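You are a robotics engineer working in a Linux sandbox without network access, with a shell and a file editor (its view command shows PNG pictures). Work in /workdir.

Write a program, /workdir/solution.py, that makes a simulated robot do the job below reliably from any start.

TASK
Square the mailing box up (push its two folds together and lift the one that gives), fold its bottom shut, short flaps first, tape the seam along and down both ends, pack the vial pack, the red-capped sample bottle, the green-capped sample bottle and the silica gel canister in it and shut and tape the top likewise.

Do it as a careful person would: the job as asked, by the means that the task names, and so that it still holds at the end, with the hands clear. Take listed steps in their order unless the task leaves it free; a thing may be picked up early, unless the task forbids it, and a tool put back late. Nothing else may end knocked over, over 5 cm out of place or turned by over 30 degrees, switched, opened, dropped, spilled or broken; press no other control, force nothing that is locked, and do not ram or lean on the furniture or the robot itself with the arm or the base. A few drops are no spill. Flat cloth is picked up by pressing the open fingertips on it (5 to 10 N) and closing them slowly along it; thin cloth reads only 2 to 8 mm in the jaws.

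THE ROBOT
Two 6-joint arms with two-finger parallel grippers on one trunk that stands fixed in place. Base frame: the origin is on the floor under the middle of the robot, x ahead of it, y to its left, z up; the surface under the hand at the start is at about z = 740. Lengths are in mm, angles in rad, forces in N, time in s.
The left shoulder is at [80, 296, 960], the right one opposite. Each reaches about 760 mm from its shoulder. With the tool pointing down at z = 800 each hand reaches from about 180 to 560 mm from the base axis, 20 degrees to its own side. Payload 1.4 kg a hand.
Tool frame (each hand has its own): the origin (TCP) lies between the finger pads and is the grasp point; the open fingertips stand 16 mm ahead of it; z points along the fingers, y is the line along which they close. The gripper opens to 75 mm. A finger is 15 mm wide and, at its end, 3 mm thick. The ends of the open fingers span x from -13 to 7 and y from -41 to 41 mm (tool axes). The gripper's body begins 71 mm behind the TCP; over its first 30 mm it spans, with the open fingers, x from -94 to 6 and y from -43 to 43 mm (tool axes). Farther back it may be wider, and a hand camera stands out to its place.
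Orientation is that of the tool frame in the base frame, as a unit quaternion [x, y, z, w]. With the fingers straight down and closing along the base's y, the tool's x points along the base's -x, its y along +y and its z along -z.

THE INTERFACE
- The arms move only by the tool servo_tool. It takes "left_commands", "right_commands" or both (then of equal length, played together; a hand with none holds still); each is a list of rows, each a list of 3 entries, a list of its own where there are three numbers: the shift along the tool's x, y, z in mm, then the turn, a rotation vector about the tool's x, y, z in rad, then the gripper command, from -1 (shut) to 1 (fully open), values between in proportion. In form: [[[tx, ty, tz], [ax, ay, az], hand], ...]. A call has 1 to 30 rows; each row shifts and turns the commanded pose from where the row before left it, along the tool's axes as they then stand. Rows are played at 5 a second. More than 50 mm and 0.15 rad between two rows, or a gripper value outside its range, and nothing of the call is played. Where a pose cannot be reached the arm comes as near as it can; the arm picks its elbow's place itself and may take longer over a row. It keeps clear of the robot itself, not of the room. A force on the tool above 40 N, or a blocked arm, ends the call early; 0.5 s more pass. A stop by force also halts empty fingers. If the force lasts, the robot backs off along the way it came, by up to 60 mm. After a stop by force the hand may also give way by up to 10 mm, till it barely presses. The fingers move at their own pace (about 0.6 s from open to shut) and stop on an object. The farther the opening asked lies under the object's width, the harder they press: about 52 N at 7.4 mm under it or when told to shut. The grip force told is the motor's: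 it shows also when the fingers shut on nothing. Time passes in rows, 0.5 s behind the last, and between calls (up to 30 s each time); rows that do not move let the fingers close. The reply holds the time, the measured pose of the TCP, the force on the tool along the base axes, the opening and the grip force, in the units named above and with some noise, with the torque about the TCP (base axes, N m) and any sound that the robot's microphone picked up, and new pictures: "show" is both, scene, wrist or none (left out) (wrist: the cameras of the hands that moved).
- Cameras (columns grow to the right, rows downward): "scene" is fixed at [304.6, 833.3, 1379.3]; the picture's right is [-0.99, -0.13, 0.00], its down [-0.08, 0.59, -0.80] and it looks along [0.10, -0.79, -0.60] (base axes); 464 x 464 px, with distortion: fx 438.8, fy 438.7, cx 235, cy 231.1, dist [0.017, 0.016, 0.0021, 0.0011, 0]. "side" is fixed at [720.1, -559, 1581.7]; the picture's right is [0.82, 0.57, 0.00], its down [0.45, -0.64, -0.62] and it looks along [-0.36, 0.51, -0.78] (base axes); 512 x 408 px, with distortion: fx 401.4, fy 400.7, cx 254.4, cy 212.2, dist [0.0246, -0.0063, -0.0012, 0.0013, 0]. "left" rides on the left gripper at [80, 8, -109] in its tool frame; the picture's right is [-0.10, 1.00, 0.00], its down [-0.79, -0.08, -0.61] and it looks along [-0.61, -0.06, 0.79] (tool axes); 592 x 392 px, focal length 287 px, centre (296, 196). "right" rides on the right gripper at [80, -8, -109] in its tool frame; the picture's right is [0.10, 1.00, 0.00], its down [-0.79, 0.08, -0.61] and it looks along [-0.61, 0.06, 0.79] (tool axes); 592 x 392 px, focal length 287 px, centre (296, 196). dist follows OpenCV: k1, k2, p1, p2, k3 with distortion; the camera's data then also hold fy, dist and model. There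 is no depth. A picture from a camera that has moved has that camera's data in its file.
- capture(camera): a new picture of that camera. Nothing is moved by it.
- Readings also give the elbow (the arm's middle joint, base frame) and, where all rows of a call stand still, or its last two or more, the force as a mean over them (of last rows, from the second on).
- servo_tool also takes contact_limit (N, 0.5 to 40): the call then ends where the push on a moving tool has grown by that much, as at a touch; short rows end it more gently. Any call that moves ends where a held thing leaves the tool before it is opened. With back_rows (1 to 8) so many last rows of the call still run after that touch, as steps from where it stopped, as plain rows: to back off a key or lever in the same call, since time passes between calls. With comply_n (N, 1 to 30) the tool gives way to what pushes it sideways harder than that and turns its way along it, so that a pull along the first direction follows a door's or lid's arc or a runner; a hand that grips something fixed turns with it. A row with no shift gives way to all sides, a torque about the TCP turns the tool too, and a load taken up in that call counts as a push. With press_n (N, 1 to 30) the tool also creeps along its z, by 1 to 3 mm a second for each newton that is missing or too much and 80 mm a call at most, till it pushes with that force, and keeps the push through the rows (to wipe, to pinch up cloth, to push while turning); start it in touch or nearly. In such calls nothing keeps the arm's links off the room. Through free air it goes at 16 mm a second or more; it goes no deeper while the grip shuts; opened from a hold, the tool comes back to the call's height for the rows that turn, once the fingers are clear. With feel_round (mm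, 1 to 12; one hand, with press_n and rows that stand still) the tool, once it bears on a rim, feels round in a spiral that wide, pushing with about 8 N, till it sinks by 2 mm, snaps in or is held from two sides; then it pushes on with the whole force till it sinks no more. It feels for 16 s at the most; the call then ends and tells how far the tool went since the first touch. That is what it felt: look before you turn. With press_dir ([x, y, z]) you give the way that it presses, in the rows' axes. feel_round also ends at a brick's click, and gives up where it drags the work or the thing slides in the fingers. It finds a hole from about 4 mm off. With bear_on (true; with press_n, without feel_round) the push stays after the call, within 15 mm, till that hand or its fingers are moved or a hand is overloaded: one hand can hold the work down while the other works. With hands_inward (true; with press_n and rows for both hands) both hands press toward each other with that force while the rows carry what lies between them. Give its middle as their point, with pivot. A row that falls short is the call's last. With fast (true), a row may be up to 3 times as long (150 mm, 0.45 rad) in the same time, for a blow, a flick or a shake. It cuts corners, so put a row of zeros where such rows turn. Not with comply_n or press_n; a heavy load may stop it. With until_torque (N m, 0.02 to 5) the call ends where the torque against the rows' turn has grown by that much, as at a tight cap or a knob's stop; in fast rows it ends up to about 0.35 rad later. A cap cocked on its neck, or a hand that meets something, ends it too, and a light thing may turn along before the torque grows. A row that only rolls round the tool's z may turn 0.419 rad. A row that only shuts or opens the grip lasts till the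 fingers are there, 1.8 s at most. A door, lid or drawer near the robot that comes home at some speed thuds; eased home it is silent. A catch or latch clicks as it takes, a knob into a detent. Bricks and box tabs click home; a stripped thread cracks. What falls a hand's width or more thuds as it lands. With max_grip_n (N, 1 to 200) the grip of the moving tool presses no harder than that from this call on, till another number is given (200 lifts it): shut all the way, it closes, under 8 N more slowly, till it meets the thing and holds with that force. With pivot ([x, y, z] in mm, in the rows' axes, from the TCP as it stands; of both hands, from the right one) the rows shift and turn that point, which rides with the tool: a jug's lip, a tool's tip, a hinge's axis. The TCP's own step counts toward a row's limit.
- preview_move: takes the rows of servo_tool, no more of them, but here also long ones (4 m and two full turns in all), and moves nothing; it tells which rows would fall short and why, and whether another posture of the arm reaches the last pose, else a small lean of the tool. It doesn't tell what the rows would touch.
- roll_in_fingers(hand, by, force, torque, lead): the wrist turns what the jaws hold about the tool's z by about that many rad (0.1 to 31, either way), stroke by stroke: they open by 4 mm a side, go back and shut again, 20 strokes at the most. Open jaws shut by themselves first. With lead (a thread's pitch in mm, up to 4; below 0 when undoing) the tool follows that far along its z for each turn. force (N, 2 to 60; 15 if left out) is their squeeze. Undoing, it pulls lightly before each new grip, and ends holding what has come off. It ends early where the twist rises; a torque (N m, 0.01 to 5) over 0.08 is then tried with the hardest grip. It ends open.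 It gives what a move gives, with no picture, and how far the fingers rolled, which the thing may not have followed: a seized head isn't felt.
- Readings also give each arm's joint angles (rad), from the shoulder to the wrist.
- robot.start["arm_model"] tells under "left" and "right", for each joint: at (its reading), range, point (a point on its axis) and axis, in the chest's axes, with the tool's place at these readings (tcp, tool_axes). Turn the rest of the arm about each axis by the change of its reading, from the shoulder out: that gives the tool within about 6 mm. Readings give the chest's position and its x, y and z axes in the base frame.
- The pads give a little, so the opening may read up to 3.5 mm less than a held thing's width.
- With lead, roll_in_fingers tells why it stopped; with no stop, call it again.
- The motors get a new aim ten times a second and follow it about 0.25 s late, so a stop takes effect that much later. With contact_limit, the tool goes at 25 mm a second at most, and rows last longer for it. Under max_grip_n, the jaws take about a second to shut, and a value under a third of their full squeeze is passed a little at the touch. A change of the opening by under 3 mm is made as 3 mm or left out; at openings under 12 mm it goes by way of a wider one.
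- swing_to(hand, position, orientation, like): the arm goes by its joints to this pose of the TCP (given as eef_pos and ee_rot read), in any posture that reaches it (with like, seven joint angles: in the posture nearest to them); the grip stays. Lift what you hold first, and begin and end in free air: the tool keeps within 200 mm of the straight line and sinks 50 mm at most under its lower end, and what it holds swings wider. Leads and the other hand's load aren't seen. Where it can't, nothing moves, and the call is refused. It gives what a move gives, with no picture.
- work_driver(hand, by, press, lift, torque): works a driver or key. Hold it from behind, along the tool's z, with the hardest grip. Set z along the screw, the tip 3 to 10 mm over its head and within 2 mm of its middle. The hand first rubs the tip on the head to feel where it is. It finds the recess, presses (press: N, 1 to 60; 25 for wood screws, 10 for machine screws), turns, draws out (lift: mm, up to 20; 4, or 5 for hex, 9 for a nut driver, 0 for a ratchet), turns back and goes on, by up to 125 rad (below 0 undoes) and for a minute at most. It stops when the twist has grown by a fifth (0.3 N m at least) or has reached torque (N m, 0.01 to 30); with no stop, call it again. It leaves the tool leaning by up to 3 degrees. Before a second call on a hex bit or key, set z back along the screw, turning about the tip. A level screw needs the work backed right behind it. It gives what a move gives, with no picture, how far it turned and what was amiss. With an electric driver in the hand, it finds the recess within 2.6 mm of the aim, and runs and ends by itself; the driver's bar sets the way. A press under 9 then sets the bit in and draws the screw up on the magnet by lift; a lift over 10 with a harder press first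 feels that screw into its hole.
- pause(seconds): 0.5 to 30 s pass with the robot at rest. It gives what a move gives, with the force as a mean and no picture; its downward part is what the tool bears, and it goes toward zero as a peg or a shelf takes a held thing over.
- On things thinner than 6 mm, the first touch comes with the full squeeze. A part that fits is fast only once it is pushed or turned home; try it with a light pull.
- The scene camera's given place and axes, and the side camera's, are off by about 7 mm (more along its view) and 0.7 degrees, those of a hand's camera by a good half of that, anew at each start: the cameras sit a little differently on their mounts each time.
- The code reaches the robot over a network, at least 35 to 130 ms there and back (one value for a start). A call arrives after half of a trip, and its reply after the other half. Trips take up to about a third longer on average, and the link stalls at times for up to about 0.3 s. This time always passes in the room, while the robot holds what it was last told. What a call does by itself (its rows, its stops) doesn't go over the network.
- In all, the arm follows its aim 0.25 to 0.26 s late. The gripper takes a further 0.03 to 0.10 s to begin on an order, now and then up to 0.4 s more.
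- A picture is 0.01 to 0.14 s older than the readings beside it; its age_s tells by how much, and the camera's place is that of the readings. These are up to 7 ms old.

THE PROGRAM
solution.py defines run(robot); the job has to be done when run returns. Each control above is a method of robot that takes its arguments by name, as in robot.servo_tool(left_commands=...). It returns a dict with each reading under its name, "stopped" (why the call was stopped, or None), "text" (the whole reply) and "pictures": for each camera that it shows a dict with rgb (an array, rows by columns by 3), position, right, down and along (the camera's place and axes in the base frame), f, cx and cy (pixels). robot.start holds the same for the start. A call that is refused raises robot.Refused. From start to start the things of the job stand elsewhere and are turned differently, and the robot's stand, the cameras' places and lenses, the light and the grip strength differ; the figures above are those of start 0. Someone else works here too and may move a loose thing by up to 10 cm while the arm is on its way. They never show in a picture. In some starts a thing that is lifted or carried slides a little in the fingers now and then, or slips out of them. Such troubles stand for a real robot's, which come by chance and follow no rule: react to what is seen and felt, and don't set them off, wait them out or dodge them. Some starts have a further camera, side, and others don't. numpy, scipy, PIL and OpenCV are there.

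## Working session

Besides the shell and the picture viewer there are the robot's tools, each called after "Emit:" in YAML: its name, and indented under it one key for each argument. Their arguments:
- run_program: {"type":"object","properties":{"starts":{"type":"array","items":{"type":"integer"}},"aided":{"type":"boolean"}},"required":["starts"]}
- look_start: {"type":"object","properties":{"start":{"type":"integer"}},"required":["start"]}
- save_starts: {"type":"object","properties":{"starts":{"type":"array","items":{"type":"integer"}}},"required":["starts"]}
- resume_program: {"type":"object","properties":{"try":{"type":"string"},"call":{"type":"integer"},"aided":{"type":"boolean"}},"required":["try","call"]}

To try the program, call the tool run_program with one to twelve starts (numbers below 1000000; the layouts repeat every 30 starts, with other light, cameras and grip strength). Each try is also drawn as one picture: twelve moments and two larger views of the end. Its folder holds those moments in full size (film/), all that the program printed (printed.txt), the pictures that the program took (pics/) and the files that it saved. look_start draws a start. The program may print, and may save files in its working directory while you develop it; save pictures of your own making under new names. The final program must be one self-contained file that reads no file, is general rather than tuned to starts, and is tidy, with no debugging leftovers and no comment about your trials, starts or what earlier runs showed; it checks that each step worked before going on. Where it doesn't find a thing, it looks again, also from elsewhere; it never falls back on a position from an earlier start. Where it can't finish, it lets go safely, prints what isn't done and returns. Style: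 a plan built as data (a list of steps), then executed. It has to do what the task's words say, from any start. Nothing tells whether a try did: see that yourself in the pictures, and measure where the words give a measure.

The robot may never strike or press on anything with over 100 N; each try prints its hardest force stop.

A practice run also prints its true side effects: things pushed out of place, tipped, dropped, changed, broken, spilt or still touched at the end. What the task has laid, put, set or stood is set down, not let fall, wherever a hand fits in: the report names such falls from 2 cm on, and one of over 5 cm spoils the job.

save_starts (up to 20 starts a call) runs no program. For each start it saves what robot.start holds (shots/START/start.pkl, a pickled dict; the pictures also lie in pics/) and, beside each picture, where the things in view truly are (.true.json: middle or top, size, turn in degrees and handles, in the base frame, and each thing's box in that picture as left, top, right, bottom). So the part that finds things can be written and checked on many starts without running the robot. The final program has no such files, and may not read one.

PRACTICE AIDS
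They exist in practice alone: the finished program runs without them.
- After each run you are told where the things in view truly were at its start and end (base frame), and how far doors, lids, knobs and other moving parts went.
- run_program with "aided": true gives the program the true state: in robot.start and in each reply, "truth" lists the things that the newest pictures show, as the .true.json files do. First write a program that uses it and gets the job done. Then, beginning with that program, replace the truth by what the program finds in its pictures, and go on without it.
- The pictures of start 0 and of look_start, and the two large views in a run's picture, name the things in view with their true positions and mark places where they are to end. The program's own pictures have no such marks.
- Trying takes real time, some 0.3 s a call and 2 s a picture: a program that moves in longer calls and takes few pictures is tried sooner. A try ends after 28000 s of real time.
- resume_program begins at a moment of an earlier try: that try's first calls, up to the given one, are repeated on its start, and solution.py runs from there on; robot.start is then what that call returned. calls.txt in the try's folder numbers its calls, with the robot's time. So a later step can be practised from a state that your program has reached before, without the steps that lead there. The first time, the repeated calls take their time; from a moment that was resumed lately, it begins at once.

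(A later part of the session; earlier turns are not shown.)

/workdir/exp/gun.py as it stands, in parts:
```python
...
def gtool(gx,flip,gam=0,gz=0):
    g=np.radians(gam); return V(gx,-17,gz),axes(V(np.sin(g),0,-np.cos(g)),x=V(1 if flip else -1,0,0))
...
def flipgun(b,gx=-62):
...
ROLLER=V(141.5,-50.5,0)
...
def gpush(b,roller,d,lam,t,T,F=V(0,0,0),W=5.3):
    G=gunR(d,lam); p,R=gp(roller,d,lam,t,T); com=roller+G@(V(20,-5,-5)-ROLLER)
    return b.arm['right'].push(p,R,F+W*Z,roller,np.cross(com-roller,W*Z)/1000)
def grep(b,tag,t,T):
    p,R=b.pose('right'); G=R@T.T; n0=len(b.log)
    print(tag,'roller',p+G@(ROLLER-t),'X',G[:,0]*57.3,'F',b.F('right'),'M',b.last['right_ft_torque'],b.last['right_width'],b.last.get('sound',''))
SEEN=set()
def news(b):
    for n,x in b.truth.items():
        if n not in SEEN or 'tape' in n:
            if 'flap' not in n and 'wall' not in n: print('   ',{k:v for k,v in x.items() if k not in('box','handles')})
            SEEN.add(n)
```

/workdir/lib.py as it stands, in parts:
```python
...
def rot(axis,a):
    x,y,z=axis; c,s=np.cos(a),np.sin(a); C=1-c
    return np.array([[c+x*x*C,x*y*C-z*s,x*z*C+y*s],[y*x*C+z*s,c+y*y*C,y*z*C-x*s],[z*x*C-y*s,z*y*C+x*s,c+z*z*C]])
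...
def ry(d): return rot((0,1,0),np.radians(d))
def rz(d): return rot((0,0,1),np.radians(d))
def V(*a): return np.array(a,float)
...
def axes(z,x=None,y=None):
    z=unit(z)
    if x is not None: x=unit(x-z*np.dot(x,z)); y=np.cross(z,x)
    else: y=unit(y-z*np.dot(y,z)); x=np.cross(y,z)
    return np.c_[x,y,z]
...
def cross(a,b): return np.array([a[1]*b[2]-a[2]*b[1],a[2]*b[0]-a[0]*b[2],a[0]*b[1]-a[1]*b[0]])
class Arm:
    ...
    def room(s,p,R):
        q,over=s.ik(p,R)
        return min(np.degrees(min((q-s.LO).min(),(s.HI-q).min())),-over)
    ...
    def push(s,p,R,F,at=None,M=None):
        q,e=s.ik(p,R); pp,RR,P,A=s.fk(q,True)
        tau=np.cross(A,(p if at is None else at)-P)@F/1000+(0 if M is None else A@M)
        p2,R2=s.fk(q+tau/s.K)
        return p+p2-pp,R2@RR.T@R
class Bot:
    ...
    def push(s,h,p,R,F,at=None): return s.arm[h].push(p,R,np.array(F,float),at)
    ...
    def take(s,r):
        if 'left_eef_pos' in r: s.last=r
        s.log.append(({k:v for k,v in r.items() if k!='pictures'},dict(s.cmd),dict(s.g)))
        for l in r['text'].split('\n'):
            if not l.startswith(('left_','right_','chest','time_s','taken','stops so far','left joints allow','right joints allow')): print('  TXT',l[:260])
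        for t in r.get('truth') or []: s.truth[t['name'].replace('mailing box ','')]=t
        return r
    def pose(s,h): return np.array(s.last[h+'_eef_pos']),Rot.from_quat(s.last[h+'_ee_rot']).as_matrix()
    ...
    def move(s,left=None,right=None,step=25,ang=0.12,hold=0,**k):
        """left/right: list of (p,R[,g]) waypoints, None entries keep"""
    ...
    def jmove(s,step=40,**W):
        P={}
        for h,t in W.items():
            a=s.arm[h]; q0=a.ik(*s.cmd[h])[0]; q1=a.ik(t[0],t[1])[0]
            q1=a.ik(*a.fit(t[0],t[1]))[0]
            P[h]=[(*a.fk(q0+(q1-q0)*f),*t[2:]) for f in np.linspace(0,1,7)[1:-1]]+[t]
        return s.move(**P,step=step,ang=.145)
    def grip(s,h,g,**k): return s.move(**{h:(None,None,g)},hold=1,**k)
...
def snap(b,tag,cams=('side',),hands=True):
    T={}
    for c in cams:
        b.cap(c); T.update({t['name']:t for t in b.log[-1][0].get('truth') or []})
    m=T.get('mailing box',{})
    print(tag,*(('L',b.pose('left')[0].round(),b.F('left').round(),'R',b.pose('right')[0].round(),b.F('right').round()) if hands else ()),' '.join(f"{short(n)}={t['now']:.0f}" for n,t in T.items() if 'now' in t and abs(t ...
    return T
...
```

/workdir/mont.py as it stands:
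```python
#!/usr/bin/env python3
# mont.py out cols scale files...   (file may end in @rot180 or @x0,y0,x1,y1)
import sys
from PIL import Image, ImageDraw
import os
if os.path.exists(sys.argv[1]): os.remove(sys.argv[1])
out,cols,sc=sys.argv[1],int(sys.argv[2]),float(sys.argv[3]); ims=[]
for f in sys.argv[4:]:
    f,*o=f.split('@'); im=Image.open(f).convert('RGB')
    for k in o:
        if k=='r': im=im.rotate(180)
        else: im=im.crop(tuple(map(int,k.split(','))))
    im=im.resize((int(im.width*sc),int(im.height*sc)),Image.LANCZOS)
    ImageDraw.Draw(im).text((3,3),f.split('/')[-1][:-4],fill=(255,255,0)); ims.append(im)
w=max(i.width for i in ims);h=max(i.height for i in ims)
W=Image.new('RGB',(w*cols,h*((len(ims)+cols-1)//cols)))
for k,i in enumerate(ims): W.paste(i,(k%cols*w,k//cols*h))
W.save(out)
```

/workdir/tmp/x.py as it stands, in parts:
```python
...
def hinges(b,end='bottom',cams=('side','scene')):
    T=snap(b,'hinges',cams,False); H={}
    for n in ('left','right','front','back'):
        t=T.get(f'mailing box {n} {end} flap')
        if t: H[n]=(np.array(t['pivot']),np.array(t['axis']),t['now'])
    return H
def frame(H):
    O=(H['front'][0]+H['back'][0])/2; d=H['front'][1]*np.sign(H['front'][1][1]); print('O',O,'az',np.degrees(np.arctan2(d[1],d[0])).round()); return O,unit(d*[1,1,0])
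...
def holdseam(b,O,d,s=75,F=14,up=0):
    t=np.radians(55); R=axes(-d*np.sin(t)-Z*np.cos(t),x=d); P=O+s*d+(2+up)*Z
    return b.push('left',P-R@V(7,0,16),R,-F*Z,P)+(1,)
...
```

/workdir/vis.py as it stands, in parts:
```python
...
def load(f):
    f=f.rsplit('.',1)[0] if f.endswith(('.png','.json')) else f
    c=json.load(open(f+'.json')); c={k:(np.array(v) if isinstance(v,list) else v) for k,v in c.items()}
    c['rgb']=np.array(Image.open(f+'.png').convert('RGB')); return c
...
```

```bash
cd /workdir; head -16 runs/028_start0/printed.txt | cut -c1-200
```

```text
hinges rbf=104 lbf=96 rw=88 lw=88 bw=92 [362.0, -62.0, 876.0] -70.0 90
O [444.5 -35.5 927. ] az 110.0
FIT right [0.8 5.4] end [0.8 5.4]
ready L [ 544.   23. 1018.] [0. 0. 1.] R [ 329.  -86. 1009.] [-1.  1.  1.] bw=92 lbf=96 rbf=103 lw=88 rw=88 [361.0, -63.0, 876.0] -70.0 90
th8 m[10.0, 10.0] F[3 3] fbf=8 bbf=8 bw=92 lbf=96 rbf=103 lw=88 rw=88 [361.0, -63.0, 876.0] -70.0 90
th24 m[16.0, 18.0] F[2.6 2.6] fbf=16 bbf=13 lbf=96 bw=92 rbf=103 rw=88 lw=88 [361.0, -62.0, 876.0] -70.0 90
th31 m[26.0, 22.0] F[4.1 3.7] fbf=20 bbf=21 lbf=96 rbf=103 bw=92 rw=88 lw=88 [361.0, -62.0, 876.0] -70.0 90
th38 m[30.0, 26.0] F[5.  5.3] fbf=21 bbf=26 lbf=96 rbf=103 bw=92 rw=88 lw=88 [362.0, -62.0, 876.0] -70.0 90
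th42 m[46.0, 36.0] F[6.4 7.5] fbf=21 bbf=45 lbf=96 rbf=103 bw=92 lw=88 rw=88 btf=4 [369.0, -59.0, 876.0] -69.0 90
th55 m[74.0, 50.0] F[5.7 8.6] fbf=7 lbf=96 bbf=26 rbf=103 lw=88 bw=92 rw=88 [413.0, -38.0, 876.0] -73.0 90
th76 m[70.0, 90.0] F[2.3 9.5] fbf=12 lbf=96 bbf=26 rbf=103 lw=88 bw=92 rw=88 [416.0, -38.0, 876.0] -72.0 90
th94 m[88.0, 98.0] F[3.4 7. ] fbf=7 lbf=96 bbf=26 rbf=103 lw=88 bw=92 ftf=-4 rw=88 btf=2 [420.0, -36.0, 876.0] -71.0 90
th94 m[92.0, 98.0] F[4.4 6.2] fbf=6 lbf=96 bbf=26 rbf=103 lw=88 bw=92 ftf=-4 rw=88 btf=2 [420.0, -36.0, 876.0] -71.0 90
free L [ 461.   88. 1037.] [ 3. -1.  1.] R [ 363.  -77. 1041.] [-4. -2. -4.] fbf=6 lbf=96 bbf=26 lw=88 bw=92 rbf=103 rw=88 [432.0, -33.0, 876.0] -58.0 90
hinges fbf=6 lbf=96 bbf=26 lw=88 bw=92 rbf=103 rw=88 [432.0, -33.0, 876.0] -58.0 90
O [507.5  10.  927. ] az 122.0
```

```bash
cd /workdir; cat >> exp/fold2.py <<'E'
def rollflap(b,O,d,side,top=78,pitch=20,V0=7):
    n=np.cross(Z,d)*side; hg=O-85*n; ax=np.cross(Z,n); a=np.radians(pitch); R0=axes(-d*np.cos(a)-Z*np.sin(a),x=-Z)
    def at(th,back=0,F=0,lead=0):
        M=rot(ax,np.radians(th)); R=rot(ax,np.radians(th+lead))@R0; p=hg+M@(102*d+58*Z)-back*R[:,2]
        return b.push('left',p,R,-F*Z)
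    print([round(b.arm['left'].room(*at(th))) for th in range(0,91,15)])
    b.jmove(left=at(0,60)+(0,)); b.move(left=at(0),step=12,hold=1); b.grip('left',-1); snap(b,'pinch')
    for th in (15,30,45,60,top):
        b.move(left=at(th,0,V0,5),step=8,ang=.08,hold=1); snap(b,f'th{th} w{b.last["left_width"]}')
    b.take(b.r.pause(seconds=10))
    b.move(left=[at(60,0,3),at(46,0,1)],step=10,hold=1); b.grip('left',-.4); b.move(left=at(46,60),step=12); snap(b,'free')
E
cat > exp/e13.py <<'E'
def main(b):
    H=hinges(b); O,d=frame(H)
    b.move(left=(b.cmd['left'][0]*[1,1,0]+1045*Z+120*d,None),right=[(b.cmd['right'][0]*[1,1,0]+1030*Z-40*d,None),(V(380,-330,1020),None)])
    for side in (1,-1):
        rollflap(b,O,d,side); H=hinges(b); O,d=frame(H)
    t,T=flipgun(b)
    b.jmove(right=(V(450,-400,1050),rz(20)@ry(-60)@D))
    p,R,g=holdseam(b,O,d,75,0,75); b.jmove(left=(p+70*d,R,g)); b.move(left=(p,R)); snap(b,'above')
    for up,F in ((30,3),(10,6),(0,14)): b.move(left=holdseam(b,O,d,75,F,up),step=8,hold=1); snap(b,'hold')
    b.jmove(right=gpush(b,O-190*d-50*Z,d,-10,t,T)); grep(b,'',t,T)
    H=hinges(b); O,d=frame(H)
E
cat exp/fold2.py exp/gun.py exp/e13.py > tmp/x.py; ./mk tmp/x.py 26 129
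```

```text
/workdir/runs/026_start0 None 129 195.0 s capture
```

Emit:
resume_program:
  try: "026_start0"
  call: 129
  aided: true

```text
start 0: the program ran to its end; ended at 309 s after 74 calls; force stops 0; side effects: post carton back bottom is still touched; post carton front bottom is still touched; post gun is still touched; picture: runs/029_start0/film.png
truly, at the start (base frame, mm): mailing box middle [427.0, 32.0, 742.0], turned -87.0 degrees; vial pack middle [358.0, 258.0, 759.0], turned -87.0 degrees; mailing box inside top [383.0, 30.0, 828.0], turned -87.0 degrees; red-capped sample bottle middle [301.0, -331.0, 775.0], turned -74.0 degrees; green-capped sample bottle middle [554.0, 244.0, 775.0], turned 61.0 degrees; silica gel canister middle [598.0, 375.0, 761.0], turned -93.0 degrees; mailing box back bottom flap middle [341.0, -142.0, 752.0], turned to 0.0 degrees (shut 90.0, open 0.0); mailing box right bottom flap middle [347.0, -177.0, 745.0], turned to -0.0 degrees (shut 90.0, open 0.0); mailing box back wall middle [435.0, -138.0, 752.0], turned to 178.0 degrees (shut 90.0, open 0.0); mailing box right wall middle [437.0, -173.0, 745.0], turned to 2.0 degrees (shut 90.0, open 0.0); mailing box front bottom flap middle [333.0, 28.0, 742.0], turned to 0.0 degrees (shut 90.0, open 0.0); mailing box left bottom flap middle [336.0, 63.0, 749.0], turned to 0.0 degrees (shut 90.0, open 0.0); mailing box left wall middle [426.0, 67.0, 749.0], turned to 2.0 degrees (shut 90.0, open 0.0); mailing box back top flap middle [529.0, -133.0, 752.0], turned to 0.0 degrees (shut 90.0, open 0.0); mailing box right top flap middle [527.0, -169.0, 745.0], turned to -0.0 degrees (shut 90.0, open 0.0); mailing box front top flap middle [521.0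, 36.0, 742.0], turned to 0.0 degrees (shut 90.0, open 0.0)
truly, at the end (base frame, mm): mailing box middle [359.0, -67.0, 876.0], turned -69.0 degrees; vial pack middle [358.0, 258.0, 759.0], turned -87.0 degrees; mailing box inside top [441.0, -36.0, 921.0], turned -69.0 degrees; red-capped sample bottle middle [301.0, -331.0, 775.0], turned -74.0 degrees; green-capped sample bottle middle [554.0, 245.0, 775.0], turned 62.0 degrees; silica gel canister middle [598.0, 375.0, 761.0], turned -93.0 degrees; mailing box left bottom flap middle [413.0, 36.0, 918.0], turned to 96.2 degrees (shut 90.0, open 0.0); mailing box left wall middle [399.0, 77.0, 876.0], turned to 88.9 degrees (shut 90.0, open 0.0); blue tape gun middle [534.0, -288.0, 1017.0], turned 112.0 degrees; mailing box front bottom flap middle [400.0, -52.0, 927.0], turned to 90.5 degrees (shut 90.0, open 0.0); mailing box back bottom flap middle [483.0, -24.0, 929.0], turned to 87.8 degrees (shut 90.0, open 0.0); mailing box back wall middle [523.0, -9.0, 876.0], turned to 91.1 degrees (shut 90.0, open 0.0); mailing box left top flap middle [399.0, 76.0, 786.0], turned to 1.1 degrees (shut 90.0, open 0.0); mailing box right bottom flap middle [470.0, -112.0, 913.0], turned to 103.2 degrees (shut 90.0, open 0.0); mailing box front top flap middle [360.0, -67.0, 783.0], turned to 0.4 degrees (shut 90.0, open 0.0); mailing box back top flap middle [522.0, -9.0, 783.0], turned to 1.3 degrees (shut 90.0, open 0.0)
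truly, parts that move: mailing box back bottom flap turns from 90 (shut) to 0 (open) degrees: 0 at the start, 0 to 87.8 on the way, 87.8 at the end; mailing box right bottom flap turns from 90 (shut) to 0 (open) degrees: -0 at the start, -0 to 103.5 on the way, 103.2 at the end; mailing box back wall turns from 90 (shut) to 0 (open) degrees: 178 at the start, 90.9 to 178 on the way, 91.1 at the end; mailing box right wall turns from 90 (shut) to 0 (open) degrees: 2 at the start, 2 to 89.1 on the way, 88.9 at the end; mailing box front bottom flap turns from 90 (shut) to 0 (open) degrees: 0 at the start, -3.4 to 90.5 on the way, 90.5 at the end; mailing box left bottom flap turns from 90 (shut) to 0 (open) degrees: 0 at the start, 0 to 96.4 on the way, 96.2 at the end; mailing box left wall turns from 90 (shut) to 0 (open) degrees: 2 at the start, 2 to 89.1 on the way, 88.9 at the end; mailing box back top flap turns from 90 (shut) to 0 (open) degrees: 0 at the start, -0.2 to 1.3 on the way, 1.3 at the end
bbf=65 bw=92 rbf=103 rw=88 [360.0, -63.0, 876.0] -69.0 90
th78 w2.7 L [434.  70. 919.] [ 1. -1.  8.] R [ 378. -329. 1016.] [ 1. -0.  1.] lbf=96 lw=88 bbf=82 bw=92 rbf=103 rw=88 [360.0, -63.0, 876.0] -69.0 90
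free L [420. 123. 982.] [ 3. -2. -0.] R [ 378. -329. 1016.] [ 1. -1.  1.] lbf=96 lw=88 bbf=48 bw=92 rbf=103 rw=88 [361.0, -63.0, 876.0] -69.0 90
hinges lbf=96 lw=88 bbf=48 bw=92 rbf=103 rw=88 [361.0, -63.0, 876.0] -69.0 90
O [443.5 -34.5 927. ] az 111.0
[34, 39, 34, 25, 19, 14, 8]
pinch L [327.  31. 982.] [-0.  2. -1.] R [ 378. -329. 1016.] [1. 1. 1.] fbf=-3 lbf=96 lw=88 bbf=48 rbf=103 bw=92 rw=88 [361.0, -63.0, 877.0] -69.0 90
th15 w2.6 L [345.  37. 980.] [-3.  0.  6.] R [ 378. -329. 1016.] [ 1. -1.  0.] fbf=14 lbf=96 lw=89 bbf=48 rbf=103 bw=91 rw=89 [361.0, -66.0, 876.0] -68.0 90
th30 w2.7 L [359.  42. 976.] [-3.  1.  7.] R [ 378. -330. 1016.] [ 1. -0.  1.] lbf=96 fbf=28 lw=89 bbf=48 rbf=103 bw=91 rw=89 [362.0, -66.0, 876.0] -69.0 90
th45 w2.7 L [371.  46. 967.] [-1.  1.  7.] R [ 378. -330. 1016.] [ 1.  1. -1.] lbf=96 fbf=44 lw=89 bbf=48 bw=91 rbf=103 rw=89 [361.0, -66.0, 876.0] -69.0 90
th60 w2.7 L [381.  49. 954.] [1. 2. 7.] R [ 378. -330. 1016.] [ 2. -0.  0.] lbf=96 lw=89 fbf=60 bbf=48 bw=91 rbf=103 ftf=2 rw=89 [359.0, -67.0, 876.0] -68.0 90
th78 w2.7 L [386.  50. 934.] [1. 1. 6.] R [ 378. -330. 1016.] [ 1. -1. -0.] lbf=96 lw=89 fbf=79 bbf=48 bw=91 rbf=103 ftf=4 rw=89 [357.0, -68.0, 876.0] -68.0 90
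free L [361. 102. 977.] [-1. -2. -1.] R [ 378. -330. 1016.] [ 0. -0.  1.] lbf=96 lw=89 fbf=43 bbf=48 bw=91 rw=89 rbf=103 [357.0, -67.0, 876.0] -69.0 90
hinges lbf=96 lw=89 fbf=43 bbf=48 bw=91 rw=89 rbf=103 [357.0, -67.0, 876.0] -69.0 90
O [439. -38. 927.] az 110.0
above L [ 408.   42. 1017.] [-3.  1. -1.] R [ 440. -401. 1028.] [ 1. -1. -3.] lbf=96 fbf=43 bbf=48 lw=89 bw=91 rbf=103 rw=89 [357.0, -67.0, 876.0] -69.0 90
hold L [409.  43. 973.] [-0. -0.  6.] R [ 440. -401. 1028.] [ 2. -1. -3.] lbf=96 fbf=52 bbf=54 lw=89 bw=91 rbf=103 rw=89 [358.0, -67.0, 876.0] -69.0 90
hold L [408.  42. 955.] [-1. -0.  7.] R [ 440. -401. 1028.] [ 2. -1. -4.] lbf=96 fbf=66 lw=89 bbf=68 bw=91 rbf=103 [359.0, -67.0, 876.0] -69.0 90
hold L [403.  44. 933.] [ 2.  0. 12.] R [ 440. -401. 1028.] [ 1. -1. -3.] lbf=96 lw=89 fbf=90 bbf=88 bw=91 rbf=103 [359.0, -67.0, 876.0] -69.0 90
 roller [ 513.8 -218.1  892.8] X [ -0.6   9.2 -56.5] F [ 4.2 -1.8 -2.6] M [0.0, 0.1, 0.09] 21.8 
hinges lbf=96 lw=89 fbf=90 bbf=88 bw=91 rbf=103 [359.0, -67.0, 876.0] -69.0 90
O [441. -38. 927.] az 110.0
```

```bash
cd /workdir
cat > exp/e14.py <<'E'
def main(b):
    H=hinges(b); O,d=frame(H); t,T=gtool(-62,1); SEEN.update(b.truth)
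    def go(s,z,lam,Fd,Fz,tag,cams=('side',),Fh=None):
        L={} if Fh is None else dict(left=b.push('left',*holdseam(b,O,d,75,14)[:2],Fh*d))
        b.move(right=gpush(b,O+s*d+z*Z,d,lam,t,T,Fd*d-Fz*Z),**L,step=8,ang=.06,hold=3); p,R=b.pose('right'); G=R@T.T; r=p+G@(ROLLER-t)-O
        print(tag,'roller s,n,z',V(r@d,r@np.cross(Z,d),r[2]),'lam',np.degrees(np.arctan2(-G[:,0]@d,-G[2,0])).round(),'F',b.F('right'),b.last.get('sound',''))
        if cams: snap(b,'  ',cams,False); news(b)
    go(-150,-60,-10,0,0,'near')
    go(-134,-60,-10,3,0,'press',Fh=-2)
    go(-134,-60,-10,7,0,'press',Fh=-5)
    go(-134,-30,-10,6,0,'up')
    go(-134,0,0,5,0,'up')
    go(-130,10,10,3,3,'edge',Fh=-2)
    go(-110,14,20,1,7,'top',('side','scene','right'),Fh=0)
    go(-60,14,25,1,7,'top')
    go(-10,14,25,1,7,'top',('side','scene','right'))
E
cat exp/fold2.py exp/gun.py exp/e14.py > tmp/x.py; ./mk tmp/x.py 29 203
```

```text
/workdir/runs/029_start0 None 203 308.8 s capture
```

Emit:
resume_program:
  try: "029_start0"
  call: 203
  aided: true

```text
start 0: the program ran to its end; ended at 333 s after 24 calls; force stops 0; side effects: post carton back bottom is still touched; post carton front bottom is still touched; post gun is still touched; picture: runs/030_start0/film.png
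truly, at the start (base frame, mm): mailing box middle [427.0, 32.0, 742.0], turned -87.0 degrees; vial pack middle [358.0, 258.0, 759.0], turned -87.0 degrees; mailing box inside top [383.0, 30.0, 828.0], turned -87.0 degrees; red-capped sample bottle middle [301.0, -331.0, 775.0], turned -74.0 degrees; green-capped sample bottle middle [554.0, 244.0, 775.0], turned 61.0 degrees; silica gel canister middle [598.0, 375.0, 761.0], turned -93.0 degrees; mailing box back bottom flap middle [341.0, -142.0, 752.0], turned to 0.0 degrees (shut 90.0, open 0.0); mailing box right bottom flap middle [347.0, -177.0, 745.0], turned to -0.0 degrees (shut 90.0, open 0.0); mailing box back wall middle [435.0, -138.0, 752.0], turned to 178.0 degrees (shut 90.0, open 0.0); mailing box right wall middle [437.0, -173.0, 745.0], turned to 2.0 degrees (shut 90.0, open 0.0); mailing box front bottom flap middle [333.0, 28.0, 742.0], turned to 0.0 degrees (shut 90.0, open 0.0); mailing box left bottom flap middle [336.0, 63.0, 749.0], turned to 0.0 degrees (shut 90.0, open 0.0); mailing box left wall middle [426.0, 67.0, 749.0], turned to 2.0 degrees (shut 90.0, open 0.0); mailing box back top flap middle [529.0, -133.0, 752.0], turned to 0.0 degrees (shut 90.0, open 0.0); mailing box right top flap middle [527.0, -169.0, 745.0], turned to -0.0 degrees (shut 90.0, open 0.0); mailing box front top flap middle [521.0, 36.0, 742.0], turned to 0.0 degrees (shut 90.0, open 0.0)
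truly, at the end (base frame, mm): mailing box middle [326.0, 10.0, 876.0], turned -67.0 degrees; vial pack middle [358.0, 258.0, 759.0], turned -87.0 degrees; mailing box inside top [406.0, 44.0, 921.0], turned -67.0 degrees; red-capped sample bottle middle [301.0, -331.0, 775.0], turned -74.0 degrees; green-capped sample bottle middle [554.0, 245.0, 775.0], turned 62.0 degrees; silica gel canister middle [598.0, 375.0, 761.0], turned -93.0 degrees; mailing box front bottom flap middle [366.0, 27.0, 927.0], turned to 90.7 degrees (shut 90.0, open 0.0); mailing box back bottom flap middle [445.0, 64.0, 930.0], turned to 86.3 degrees (shut 90.0, open 0.0); mailing box right bottom flap middle [435.0, -29.0, 913.0], turned to 103.2 degrees (shut 90.0, open 0.0); blue tape gun middle [429.0, -65.0, 1041.0], turned -92.0 degrees; mailing box left bottom flap middle [375.0, 118.0, 919.0], turned to 96.2 degrees (shut 90.0, open 0.0); mailing box back wall middle [485.0, 80.0, 876.0], turned to 89.0 degrees (shut 90.0, open 0.0); mailing box right wall middle [453.0, -67.0, 876.0], turned to 91.0 degrees (shut 90.0, open 0.0); mailing box left wall middle [358.0, 158.0, 876.0], turned to 91.0 degrees (shut 90.0, open 0.0); mailing box front top flap middle [326.0, 10.0, 783.0], turned to 0.7 degrees (shut 90.0, open 0.0); mailing box back top flap middle [484.0, 80.0, 783.0], turned to 0.4 degrees (shut 90.0, open 0.0)
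truly, parts that move: mailing box back bottom flap turns from 90 (shut) to 0 (open) degrees: 0 at the start, 0 to 87.8 on the way, 86.3 at the end; mailing box right bottom flap turns from 90 (shut) to 0 (open) degrees: -0 at the start, -0 to 103.5 on the way, 103.2 at the end; mailing box back wall turns from 90 (shut) to 0 (open) degrees: 178 at the start, 88.9 to 178 on the way, 89 at the end; mailing box right wall turns from 90 (shut) to 0 (open) degrees: 2 at the start, 2 to 91.1 on the way, 91 at the end; mailing box front bottom flap turns from 90 (shut) to 0 (open) degrees: 0 at the start, -3.4 to 90.7 on the way, 90.7 at the end; mailing box left bottom flap turns from 90 (shut) to 0 (open) degrees: 0 at the start, 0 to 96.4 on the way, 96.2 at the end; mailing box left wall turns from 90 (shut) to 0 (open) degrees: 2 at the start, 2 to 91.1 on the way, 91 at the end; mailing box back top flap turns from 90 (shut) to 0 (open) degrees: 0 at the start, -0.2 to 1.3 on the way, 0.4 at the end
1.0, 1000.0], 'size': [307.0, 125.0, 58.0], 'yaw': 114.0, 'tilt': 89, 'foot_top_z': [837.0, 1164.0]}
press roller s,n,z [-135.5   -7.2  -49.2] lam -10.0 F [ 2.3 -3.2 -4.4] 
   lbf=96 lw=89 fbf=90 bbf=88 bw=91 rbf=103 rw=89 [359.0, -67.0, 876.0] -69.0 90
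    {'name': 'blue tape gun', 'centre': [517.0, -237.0, 1001.0], 'size': [307.0, 125.0, 58.0], 'yaw': 114.0, 'tilt': 89, 'foot_top_z': [837.0, 1164.0]}
press roller s,n,z [-95.4   4.1 -47.4] lam -15.0 F [ 2.  -3.4 -4. ] 
   lbf=96 fbf=91 bbf=86 lw=91 bw=89 rbf=103 rw=91 [343.0, -37.0, 876.0] -69.0 90
    {'name': 'blue tape gun', 'centre': [507.0, -212.0, 996.0], 'size': [307.0, 125.0, 58.0], 'yaw': 120.0, 'tilt': 88, 'foot_top_z': [830.0, 1162.0]}
up roller s,n,z [-96.    7.  -23.6] lam -15.0 F [ 2.2 -2.9 -5.4] 
   lbf=96 fbf=91 bbf=86 lw=91 bw=89 rbf=103 rw=91 [343.0, -37.0, 876.0] -69.0 90
    {'name': 'blue tape gun', 'centre': [505.0, -213.0, 1019.0], 'size': [307.0, 125.0, 58.0], 'yaw': 122.0, 'tilt': 87, 'foot_top_z': [853.0, 1186.0]}
up roller s,n,z [-91.4  -0.6  13.2] lam -5.0 F [ 0.6 -0.9 -3.6] 
   lbf=96 fbf=91 bbf=86 lw=91 bw=89 rbf=103 rw=91 [343.0, -37.0, 876.0] -69.0 90
    {'name': 'blue tape gun', 'centre': [496.0, -186.0, 1068.0], 'size': [307.0, 125.0, 58.0], 'yaw': 126.0, 'tilt': 89, 'foot_top_z': [908.0, 1228.0]}
edge roller s,n,z [-98.3  14.6  -6.9] lam 6.0 F [ 1.1 -1.1 -3.8] 
   lbf=96 bbf=86 fbf=91 lw=91 bw=89 rbf=103 rw=91 [343.0, -37.0, 876.0] -69.0 90
    {'name': 'blue tape gun', 'centre': [481.0, -168.0, 1057.0], 'size': [307.0, 125.0, 58.0], 'yaw': -120.0, 'tilt': 84, 'foot_top_z': [897.0, 1218.0]}
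top roller s,n,z [-98.3  39.2 -34.8] lam 19.0 F [ 1.  -0.9 -3.1] 
   lbf=96 bbf=86 fbf=91 lw=91 bw=89 rbf=103 rw=91 [343.0, -37.0, 876.0] -69.0 90
    {'name': 'blue tape gun', 'centre': [459.0, -141.0, 1034.0], 'size': [307.0, 125.0, 58.0], 'yaw': -103.0, 'tilt': 78, 'foot_top_z': [866.0, 1201.0]}
top roller s,n,z [-97.   43.9 -28.7] lam 30.0 F [ 0.6 -6.  -5.1] 
   lbf=96 bbf=86 fbf=91 lw=91 bw=89 rbf=103 rw=91 [342.0, -37.0, 876.0] -69.0 90
    {'name': 'blue tape gun', 'centre': [445.0, -117.0, 1039.0], 'size': [307.0, 125.0, 58.0], 'yaw': -96.0, 'tilt': 78, 'foot_top_z': [873.0, 1205.0]}
top roller s,n,z [-45.1  39.6 -26.5] lam 31.0 F [ 0.5 -3.3 -3.4] 
   fbf=91 bbf=86 rbf=103 lbf=96 bw=89 rw=91 lw=91 [326.0, 10.0, 876.0] -67.0 90
    {'name': 'blue tape gun', 'centre': [429.0, -65.0, 1041.0], 'size': [307.0, 125.0, 58.0], 'yaw': -92.0, 'tilt': 79, 'foot_top_z': [875.0, 1206.0]}
```

```bash
cd /workdir; grep -v "tape gun" runs/030_start0/printed.txt | cut -c1-200 | head -14; ./pic 30 side 5 1.0 130,60,370,380 1:
```

```text
hinges lbf=96 lw=89 fbf=90 bbf=88 bw=91 rbf=103 [359.0, -67.0, 876.0] -69.0 90
O [441. -38. 927.] az 110.0
near roller s,n,z [-154.3   -7.2  -50.1] lam -10.0 F [ 1.7  0.3 -3.8] 
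   lbf=96 lw=89 fbf=90 bbf=88 bw=91 rbf=103 [359.0, -67.0, 876.0] -69.0 90
press roller s,n,z [-135.5   -7.2  -49.2] lam -10.0 F [ 2.3 -3.2 -4.4] 
   lbf=96 lw=89 fbf=90 bbf=88 bw=91 rbf=103 rw=89 [359.0, -67.0, 876.0] -69.0 90
press roller s,n,z [-95.4   4.1 -47.4] lam -15.0 F [ 2.  -3.4 -4. ] 
   lbf=96 fbf=91 bbf=86 lw=91 bw=89 rbf=103 rw=91 [343.0, -37.0, 876.0] -69.0 90
up roller s,n,z [-96.    7.  -23.6] lam -15.0 F [ 2.2 -2.9 -5.4] 
   lbf=96 fbf=91 bbf=86 lw=91 bw=89 rbf=103 rw=91 [343.0, -37.0, 876.0] -69.0 90
up roller s,n,z [-91.4  -0.6  13.2] lam -5.0 F [ 0.6 -0.9 -3.6] 
   lbf=96 fbf=91 bbf=86 lw=91 bw=89 rbf=103 rw=91 [343.0, -37.0, 876.0] -69.0 90
edge roller s,n,z [-98.3  14.6  -6.9] lam 6.0 F [ 1.1 -1.1 -3.8] 
   lbf=96 bbf=86 fbf=91 lw=91 bw=89 rbf=103 rw=91 [343.0, -37.0, 876.0] -69.0 90
9
```

View /workdir/tmp/m.png

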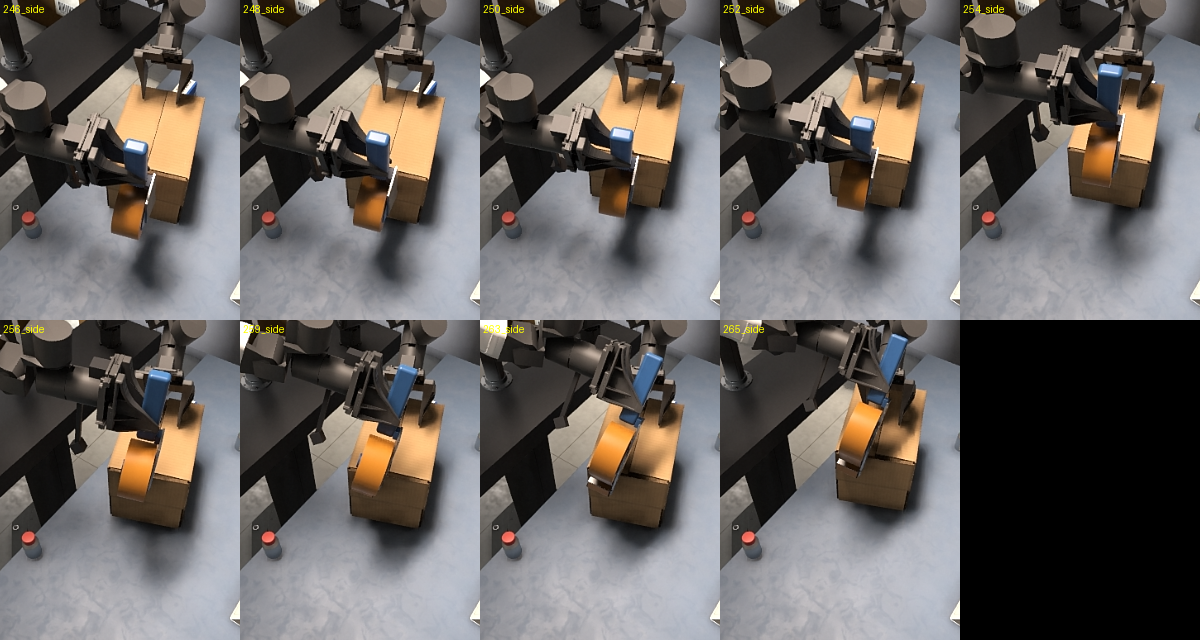

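```bash
cd /workdir; python3 - <<'E'
import pickle,numpy as np
L=pickle.load(open('runs/030_start0/log.pkl','rb'))
for e,c,g in L:
    if 'left_eef_pos' in e: print(e['time_s'],e['left_eef_pos'],np.round(c['left'][0]),e['left_contact_force'],e.get('right_ft_torque'))
E
ls runs/029_start0/pics | grep right; ./pic 29 right 2 1.0 - 0:4
```

```text
211_right.json
211_right.png
219_right.json
219_right.png
223_right.json
223_right.png
226_right.json
226_right.png
4Traceback (most recent call last):
  File "<stdin>", line 4, in <module>
KeyError: 'left'
```

View /workdir/tmp/m.png

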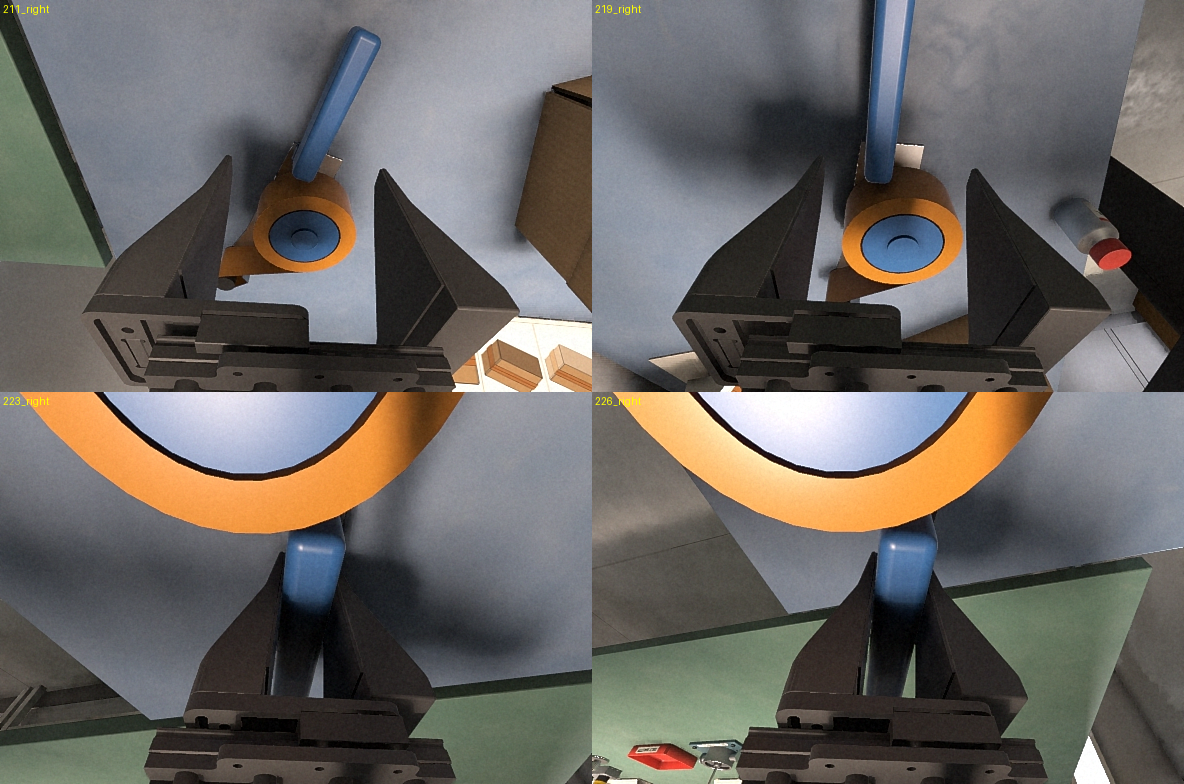

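```bash
cd /workdir; python3 - <<'E'
import pickle,numpy as np
L=pickle.load(open('runs/030_start0/log.pkl','rb'))
for e,c,g in L[1:]:
    if 'left_eef_pos' in e: print(e['time_s'],e['left_eef_pos'],np.round(c['left'][0]),e['left_contact_force'],e.get('right_ft_torque'))
E
./pic 30 side 3 3.0 210,130,340,290 5,7,9
```

```text
311.6 [403.4, 44.3, 933.2] [360.  79. 870.] [0.4, -0.2, 12.3] [0.02, 0.03, 0.03]
313.9 [407.5, 41.0, 933.4] [368.  71. 875.] [0.6, 0.1, 10.3] [-0.54, -0.2, 0.05]
316.1 [409.0, 36.4, 934.4] [375.  59. 885.] [-0.7, -0.3, 9.0] [-0.54, -0.23, 0.0]
318.6 [409.0, 36.4, 934.4] [375.  59. 885.] [-0.9, 1.0, 9.1] [-0.44, -0.23, -0.03]
321.5 [409.1, 36.3, 934.4] [375.  59. 885.] [-1.2, 0.0, 8.3] [-0.05, -0.05, 0.0]
323.7 [409.6, 39.4, 933.3] [368.  71. 875.] [0.7, -1.2, 10.2] [0.11, -0.03, 0.03]
326.6 [409.7, 43.9, 933.0] [362.  79. 870.] [1.0, -0.5, 10.3] [0.18, 0.03, 0.03]
330.0 [409.7, 43.9, 933.0] [362.  79. 870.] [-0.6, 0.5, 11.7] [-0.39, -0.23, 0.11]
332.8 [409.7, 43.9, 933.0] [362.  79. 870.] [-0.6, -0.4, 10.9] [-0.42, -0.04, 0.0]
3
```

View /workdir/tmp/m.png

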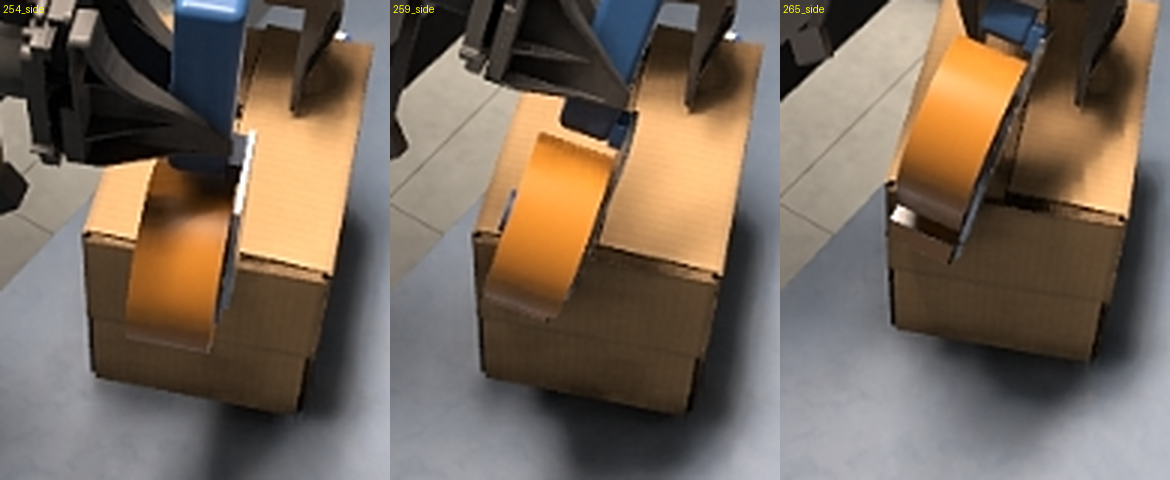

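```bash
cd /workdir; for r in runs/0{03,04,05,06,07,08,09,10,11,12,13,14,15,16}_start0; do echo $r $(ls $r/pics | grep png | grep -v "^000" | grep -E "left|right" | tr '\n' ' ' | cut -c1-200); done
```

```text
runs/003_start0 002_right.png
runs/004_start0 002_right.png 004_right.png 006_right.png 008_right.png 011_right.png 015_right.png 017_right.png 019_right.png 022_right.png 024_right.png
runs/005_start0 010_right.png 025_right.png 027_right.png 029_right.png 032_right.png 034_right.png 037_left.png 039_left.png 041_left.png 043_left.png 046_left.png 048_left.png 050_left.png
runs/006_start0 004_left.png 005_right.png
runs/007_start0
runs/008_start0
runs/009_start0 080_left.png
runs/010_start0
runs/011_start0
runs/012_start0 091_left.png
runs/013_start0 002_right.png 012_right.png 017_right.png 021_right.png 027_left.png 030_right.png
runs/014_start0 031_left.png 035_left.png 038_left.png 041_left.png 045_left.png 048_left.png 052_left.png
runs/015_start0 035_left.png 043_left.png 051_left.png 059_left.png 067_left.png
runs/016_start0 025_left.png 028_left.png 030_left.png 032_left.png 035_left.png 037_left.png
```

```bash
cd /workdir; ./mont.py tmp/m.png 3 0.8 runs/004_start0/pics/{004,006,008}_right.png runs/016_start0/pics/{025,030,037}_left.png; python3 -c "
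from PIL import Image; print(Image.open('/workdir/tmp/m.png').size)"
```

```text
(1419, 626)
```

View /workdir/tmp/m.png

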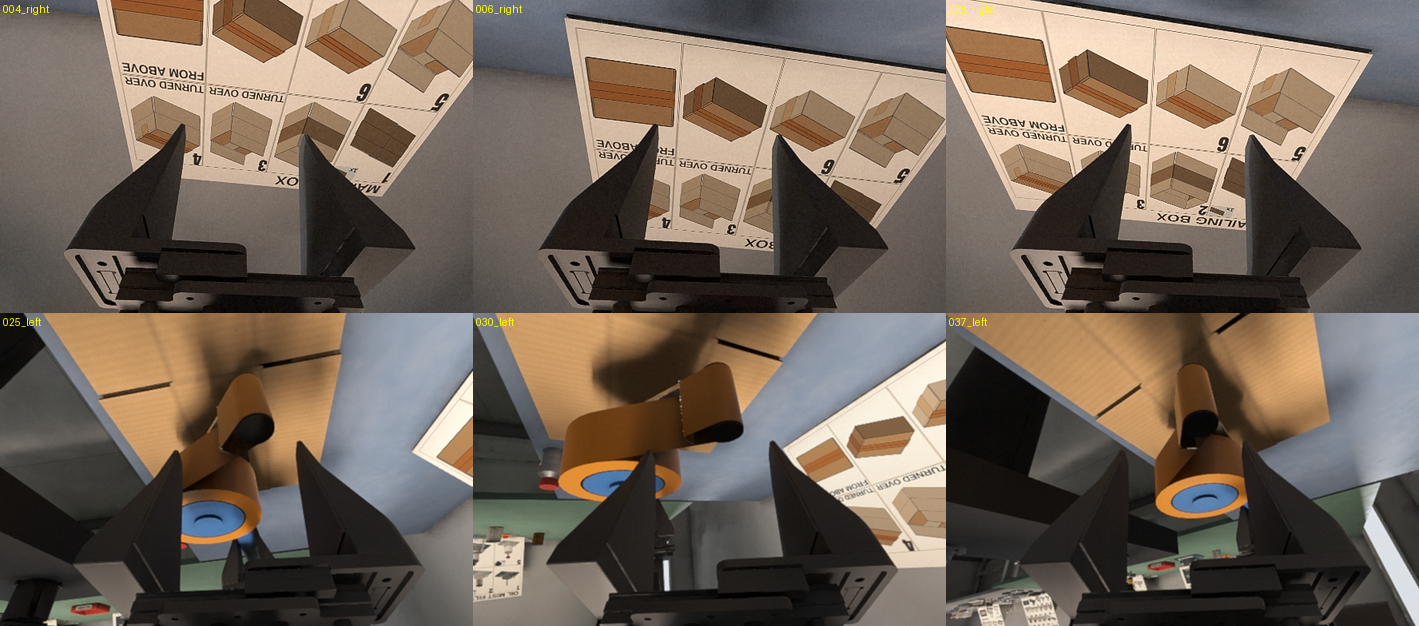

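```bash
cd /workdir; cat >> exp/gun.py <<'E'
class Gun:
    def __init__(s,b,O,d): s.b,s.O,s.d=b,O,d; s.t,s.T=gtool(-62,1); s.off=V(0,0,0); s.W=4.6
    def where(s):
        p,R=s.b.pose('right'); G=R@s.T.T; r=p+G@(ROLLER-s.t)-s.O; d=s.d
        return V(r@d,r@np.cross(Z,d),r[2]),np.degrees(np.arctan2(-G[:,0]@d,-G[2,0]))
    def at(s,x,z,lam,Fd=0,Fz=0,n=0): return gpush(s.b,s.O+x*s.d+z*Z+n*np.cross(Z,s.d),s.d,lam,s.t,s.T,Fd*s.d-Fz*Z,s.W)
    def go(s,x,z,lam,Fd=0,Fz=0,tag='',cams=(),step=8,n=0,**k):
        s.b.move(right=s.at(x,z,lam,Fd,Fz,n),step=step,ang=.06,hold=3,**k); w,l=s.where()
        print(tag,(x,z,lam,Fd,Fz),'->',w.round(),l.round(),'F',s.b.F('right').round(),'M',s.b.last['right_ft_torque'],s.b.last.get('sound',''))
        if cams: snap(s.b,'  ',cams,False)
        for n,x in s.b.truth.items():
            if n not in SEEN and 'flap' not in n and 'wall' not in n: print('NEW',x); SEEN.add(n)
E
cat > exp/e14.py <<'E'
def main(b):
    H=hinges(b); O,d=frame(H); SEEN.update(b.truth); g=Gun(b,O,d); C=('side','scene')
    g.go(-180,50,0,step=20); g.go(-95,50,10,step=20); g.go(-95,18,15,0,1)
    g.go(-95,14,15,0,8); g.go(-95,14,15,0,18); g.go(-55,14,15,2,16); g.go(-40,70,15,cams=C)
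    g.go(-100,50,-10,step=20); g.go(-105,14,-35,0,2); g.go(-105,14,-50,0,10,cams=C); g.go(-105,14,-58,0,14,cams=C); g.go(-105,14,-20,0,10); g.go(-55,14,10,2,10); g.go(-40,70,15,cams=C)
E
cat exp/fold2.py exp/gun.py exp/e14.py > tmp/x.py; ./mk tmp/x.py 29 203
```

```text
/workdir/runs/029_start0 None 203 308.8 s capture
```

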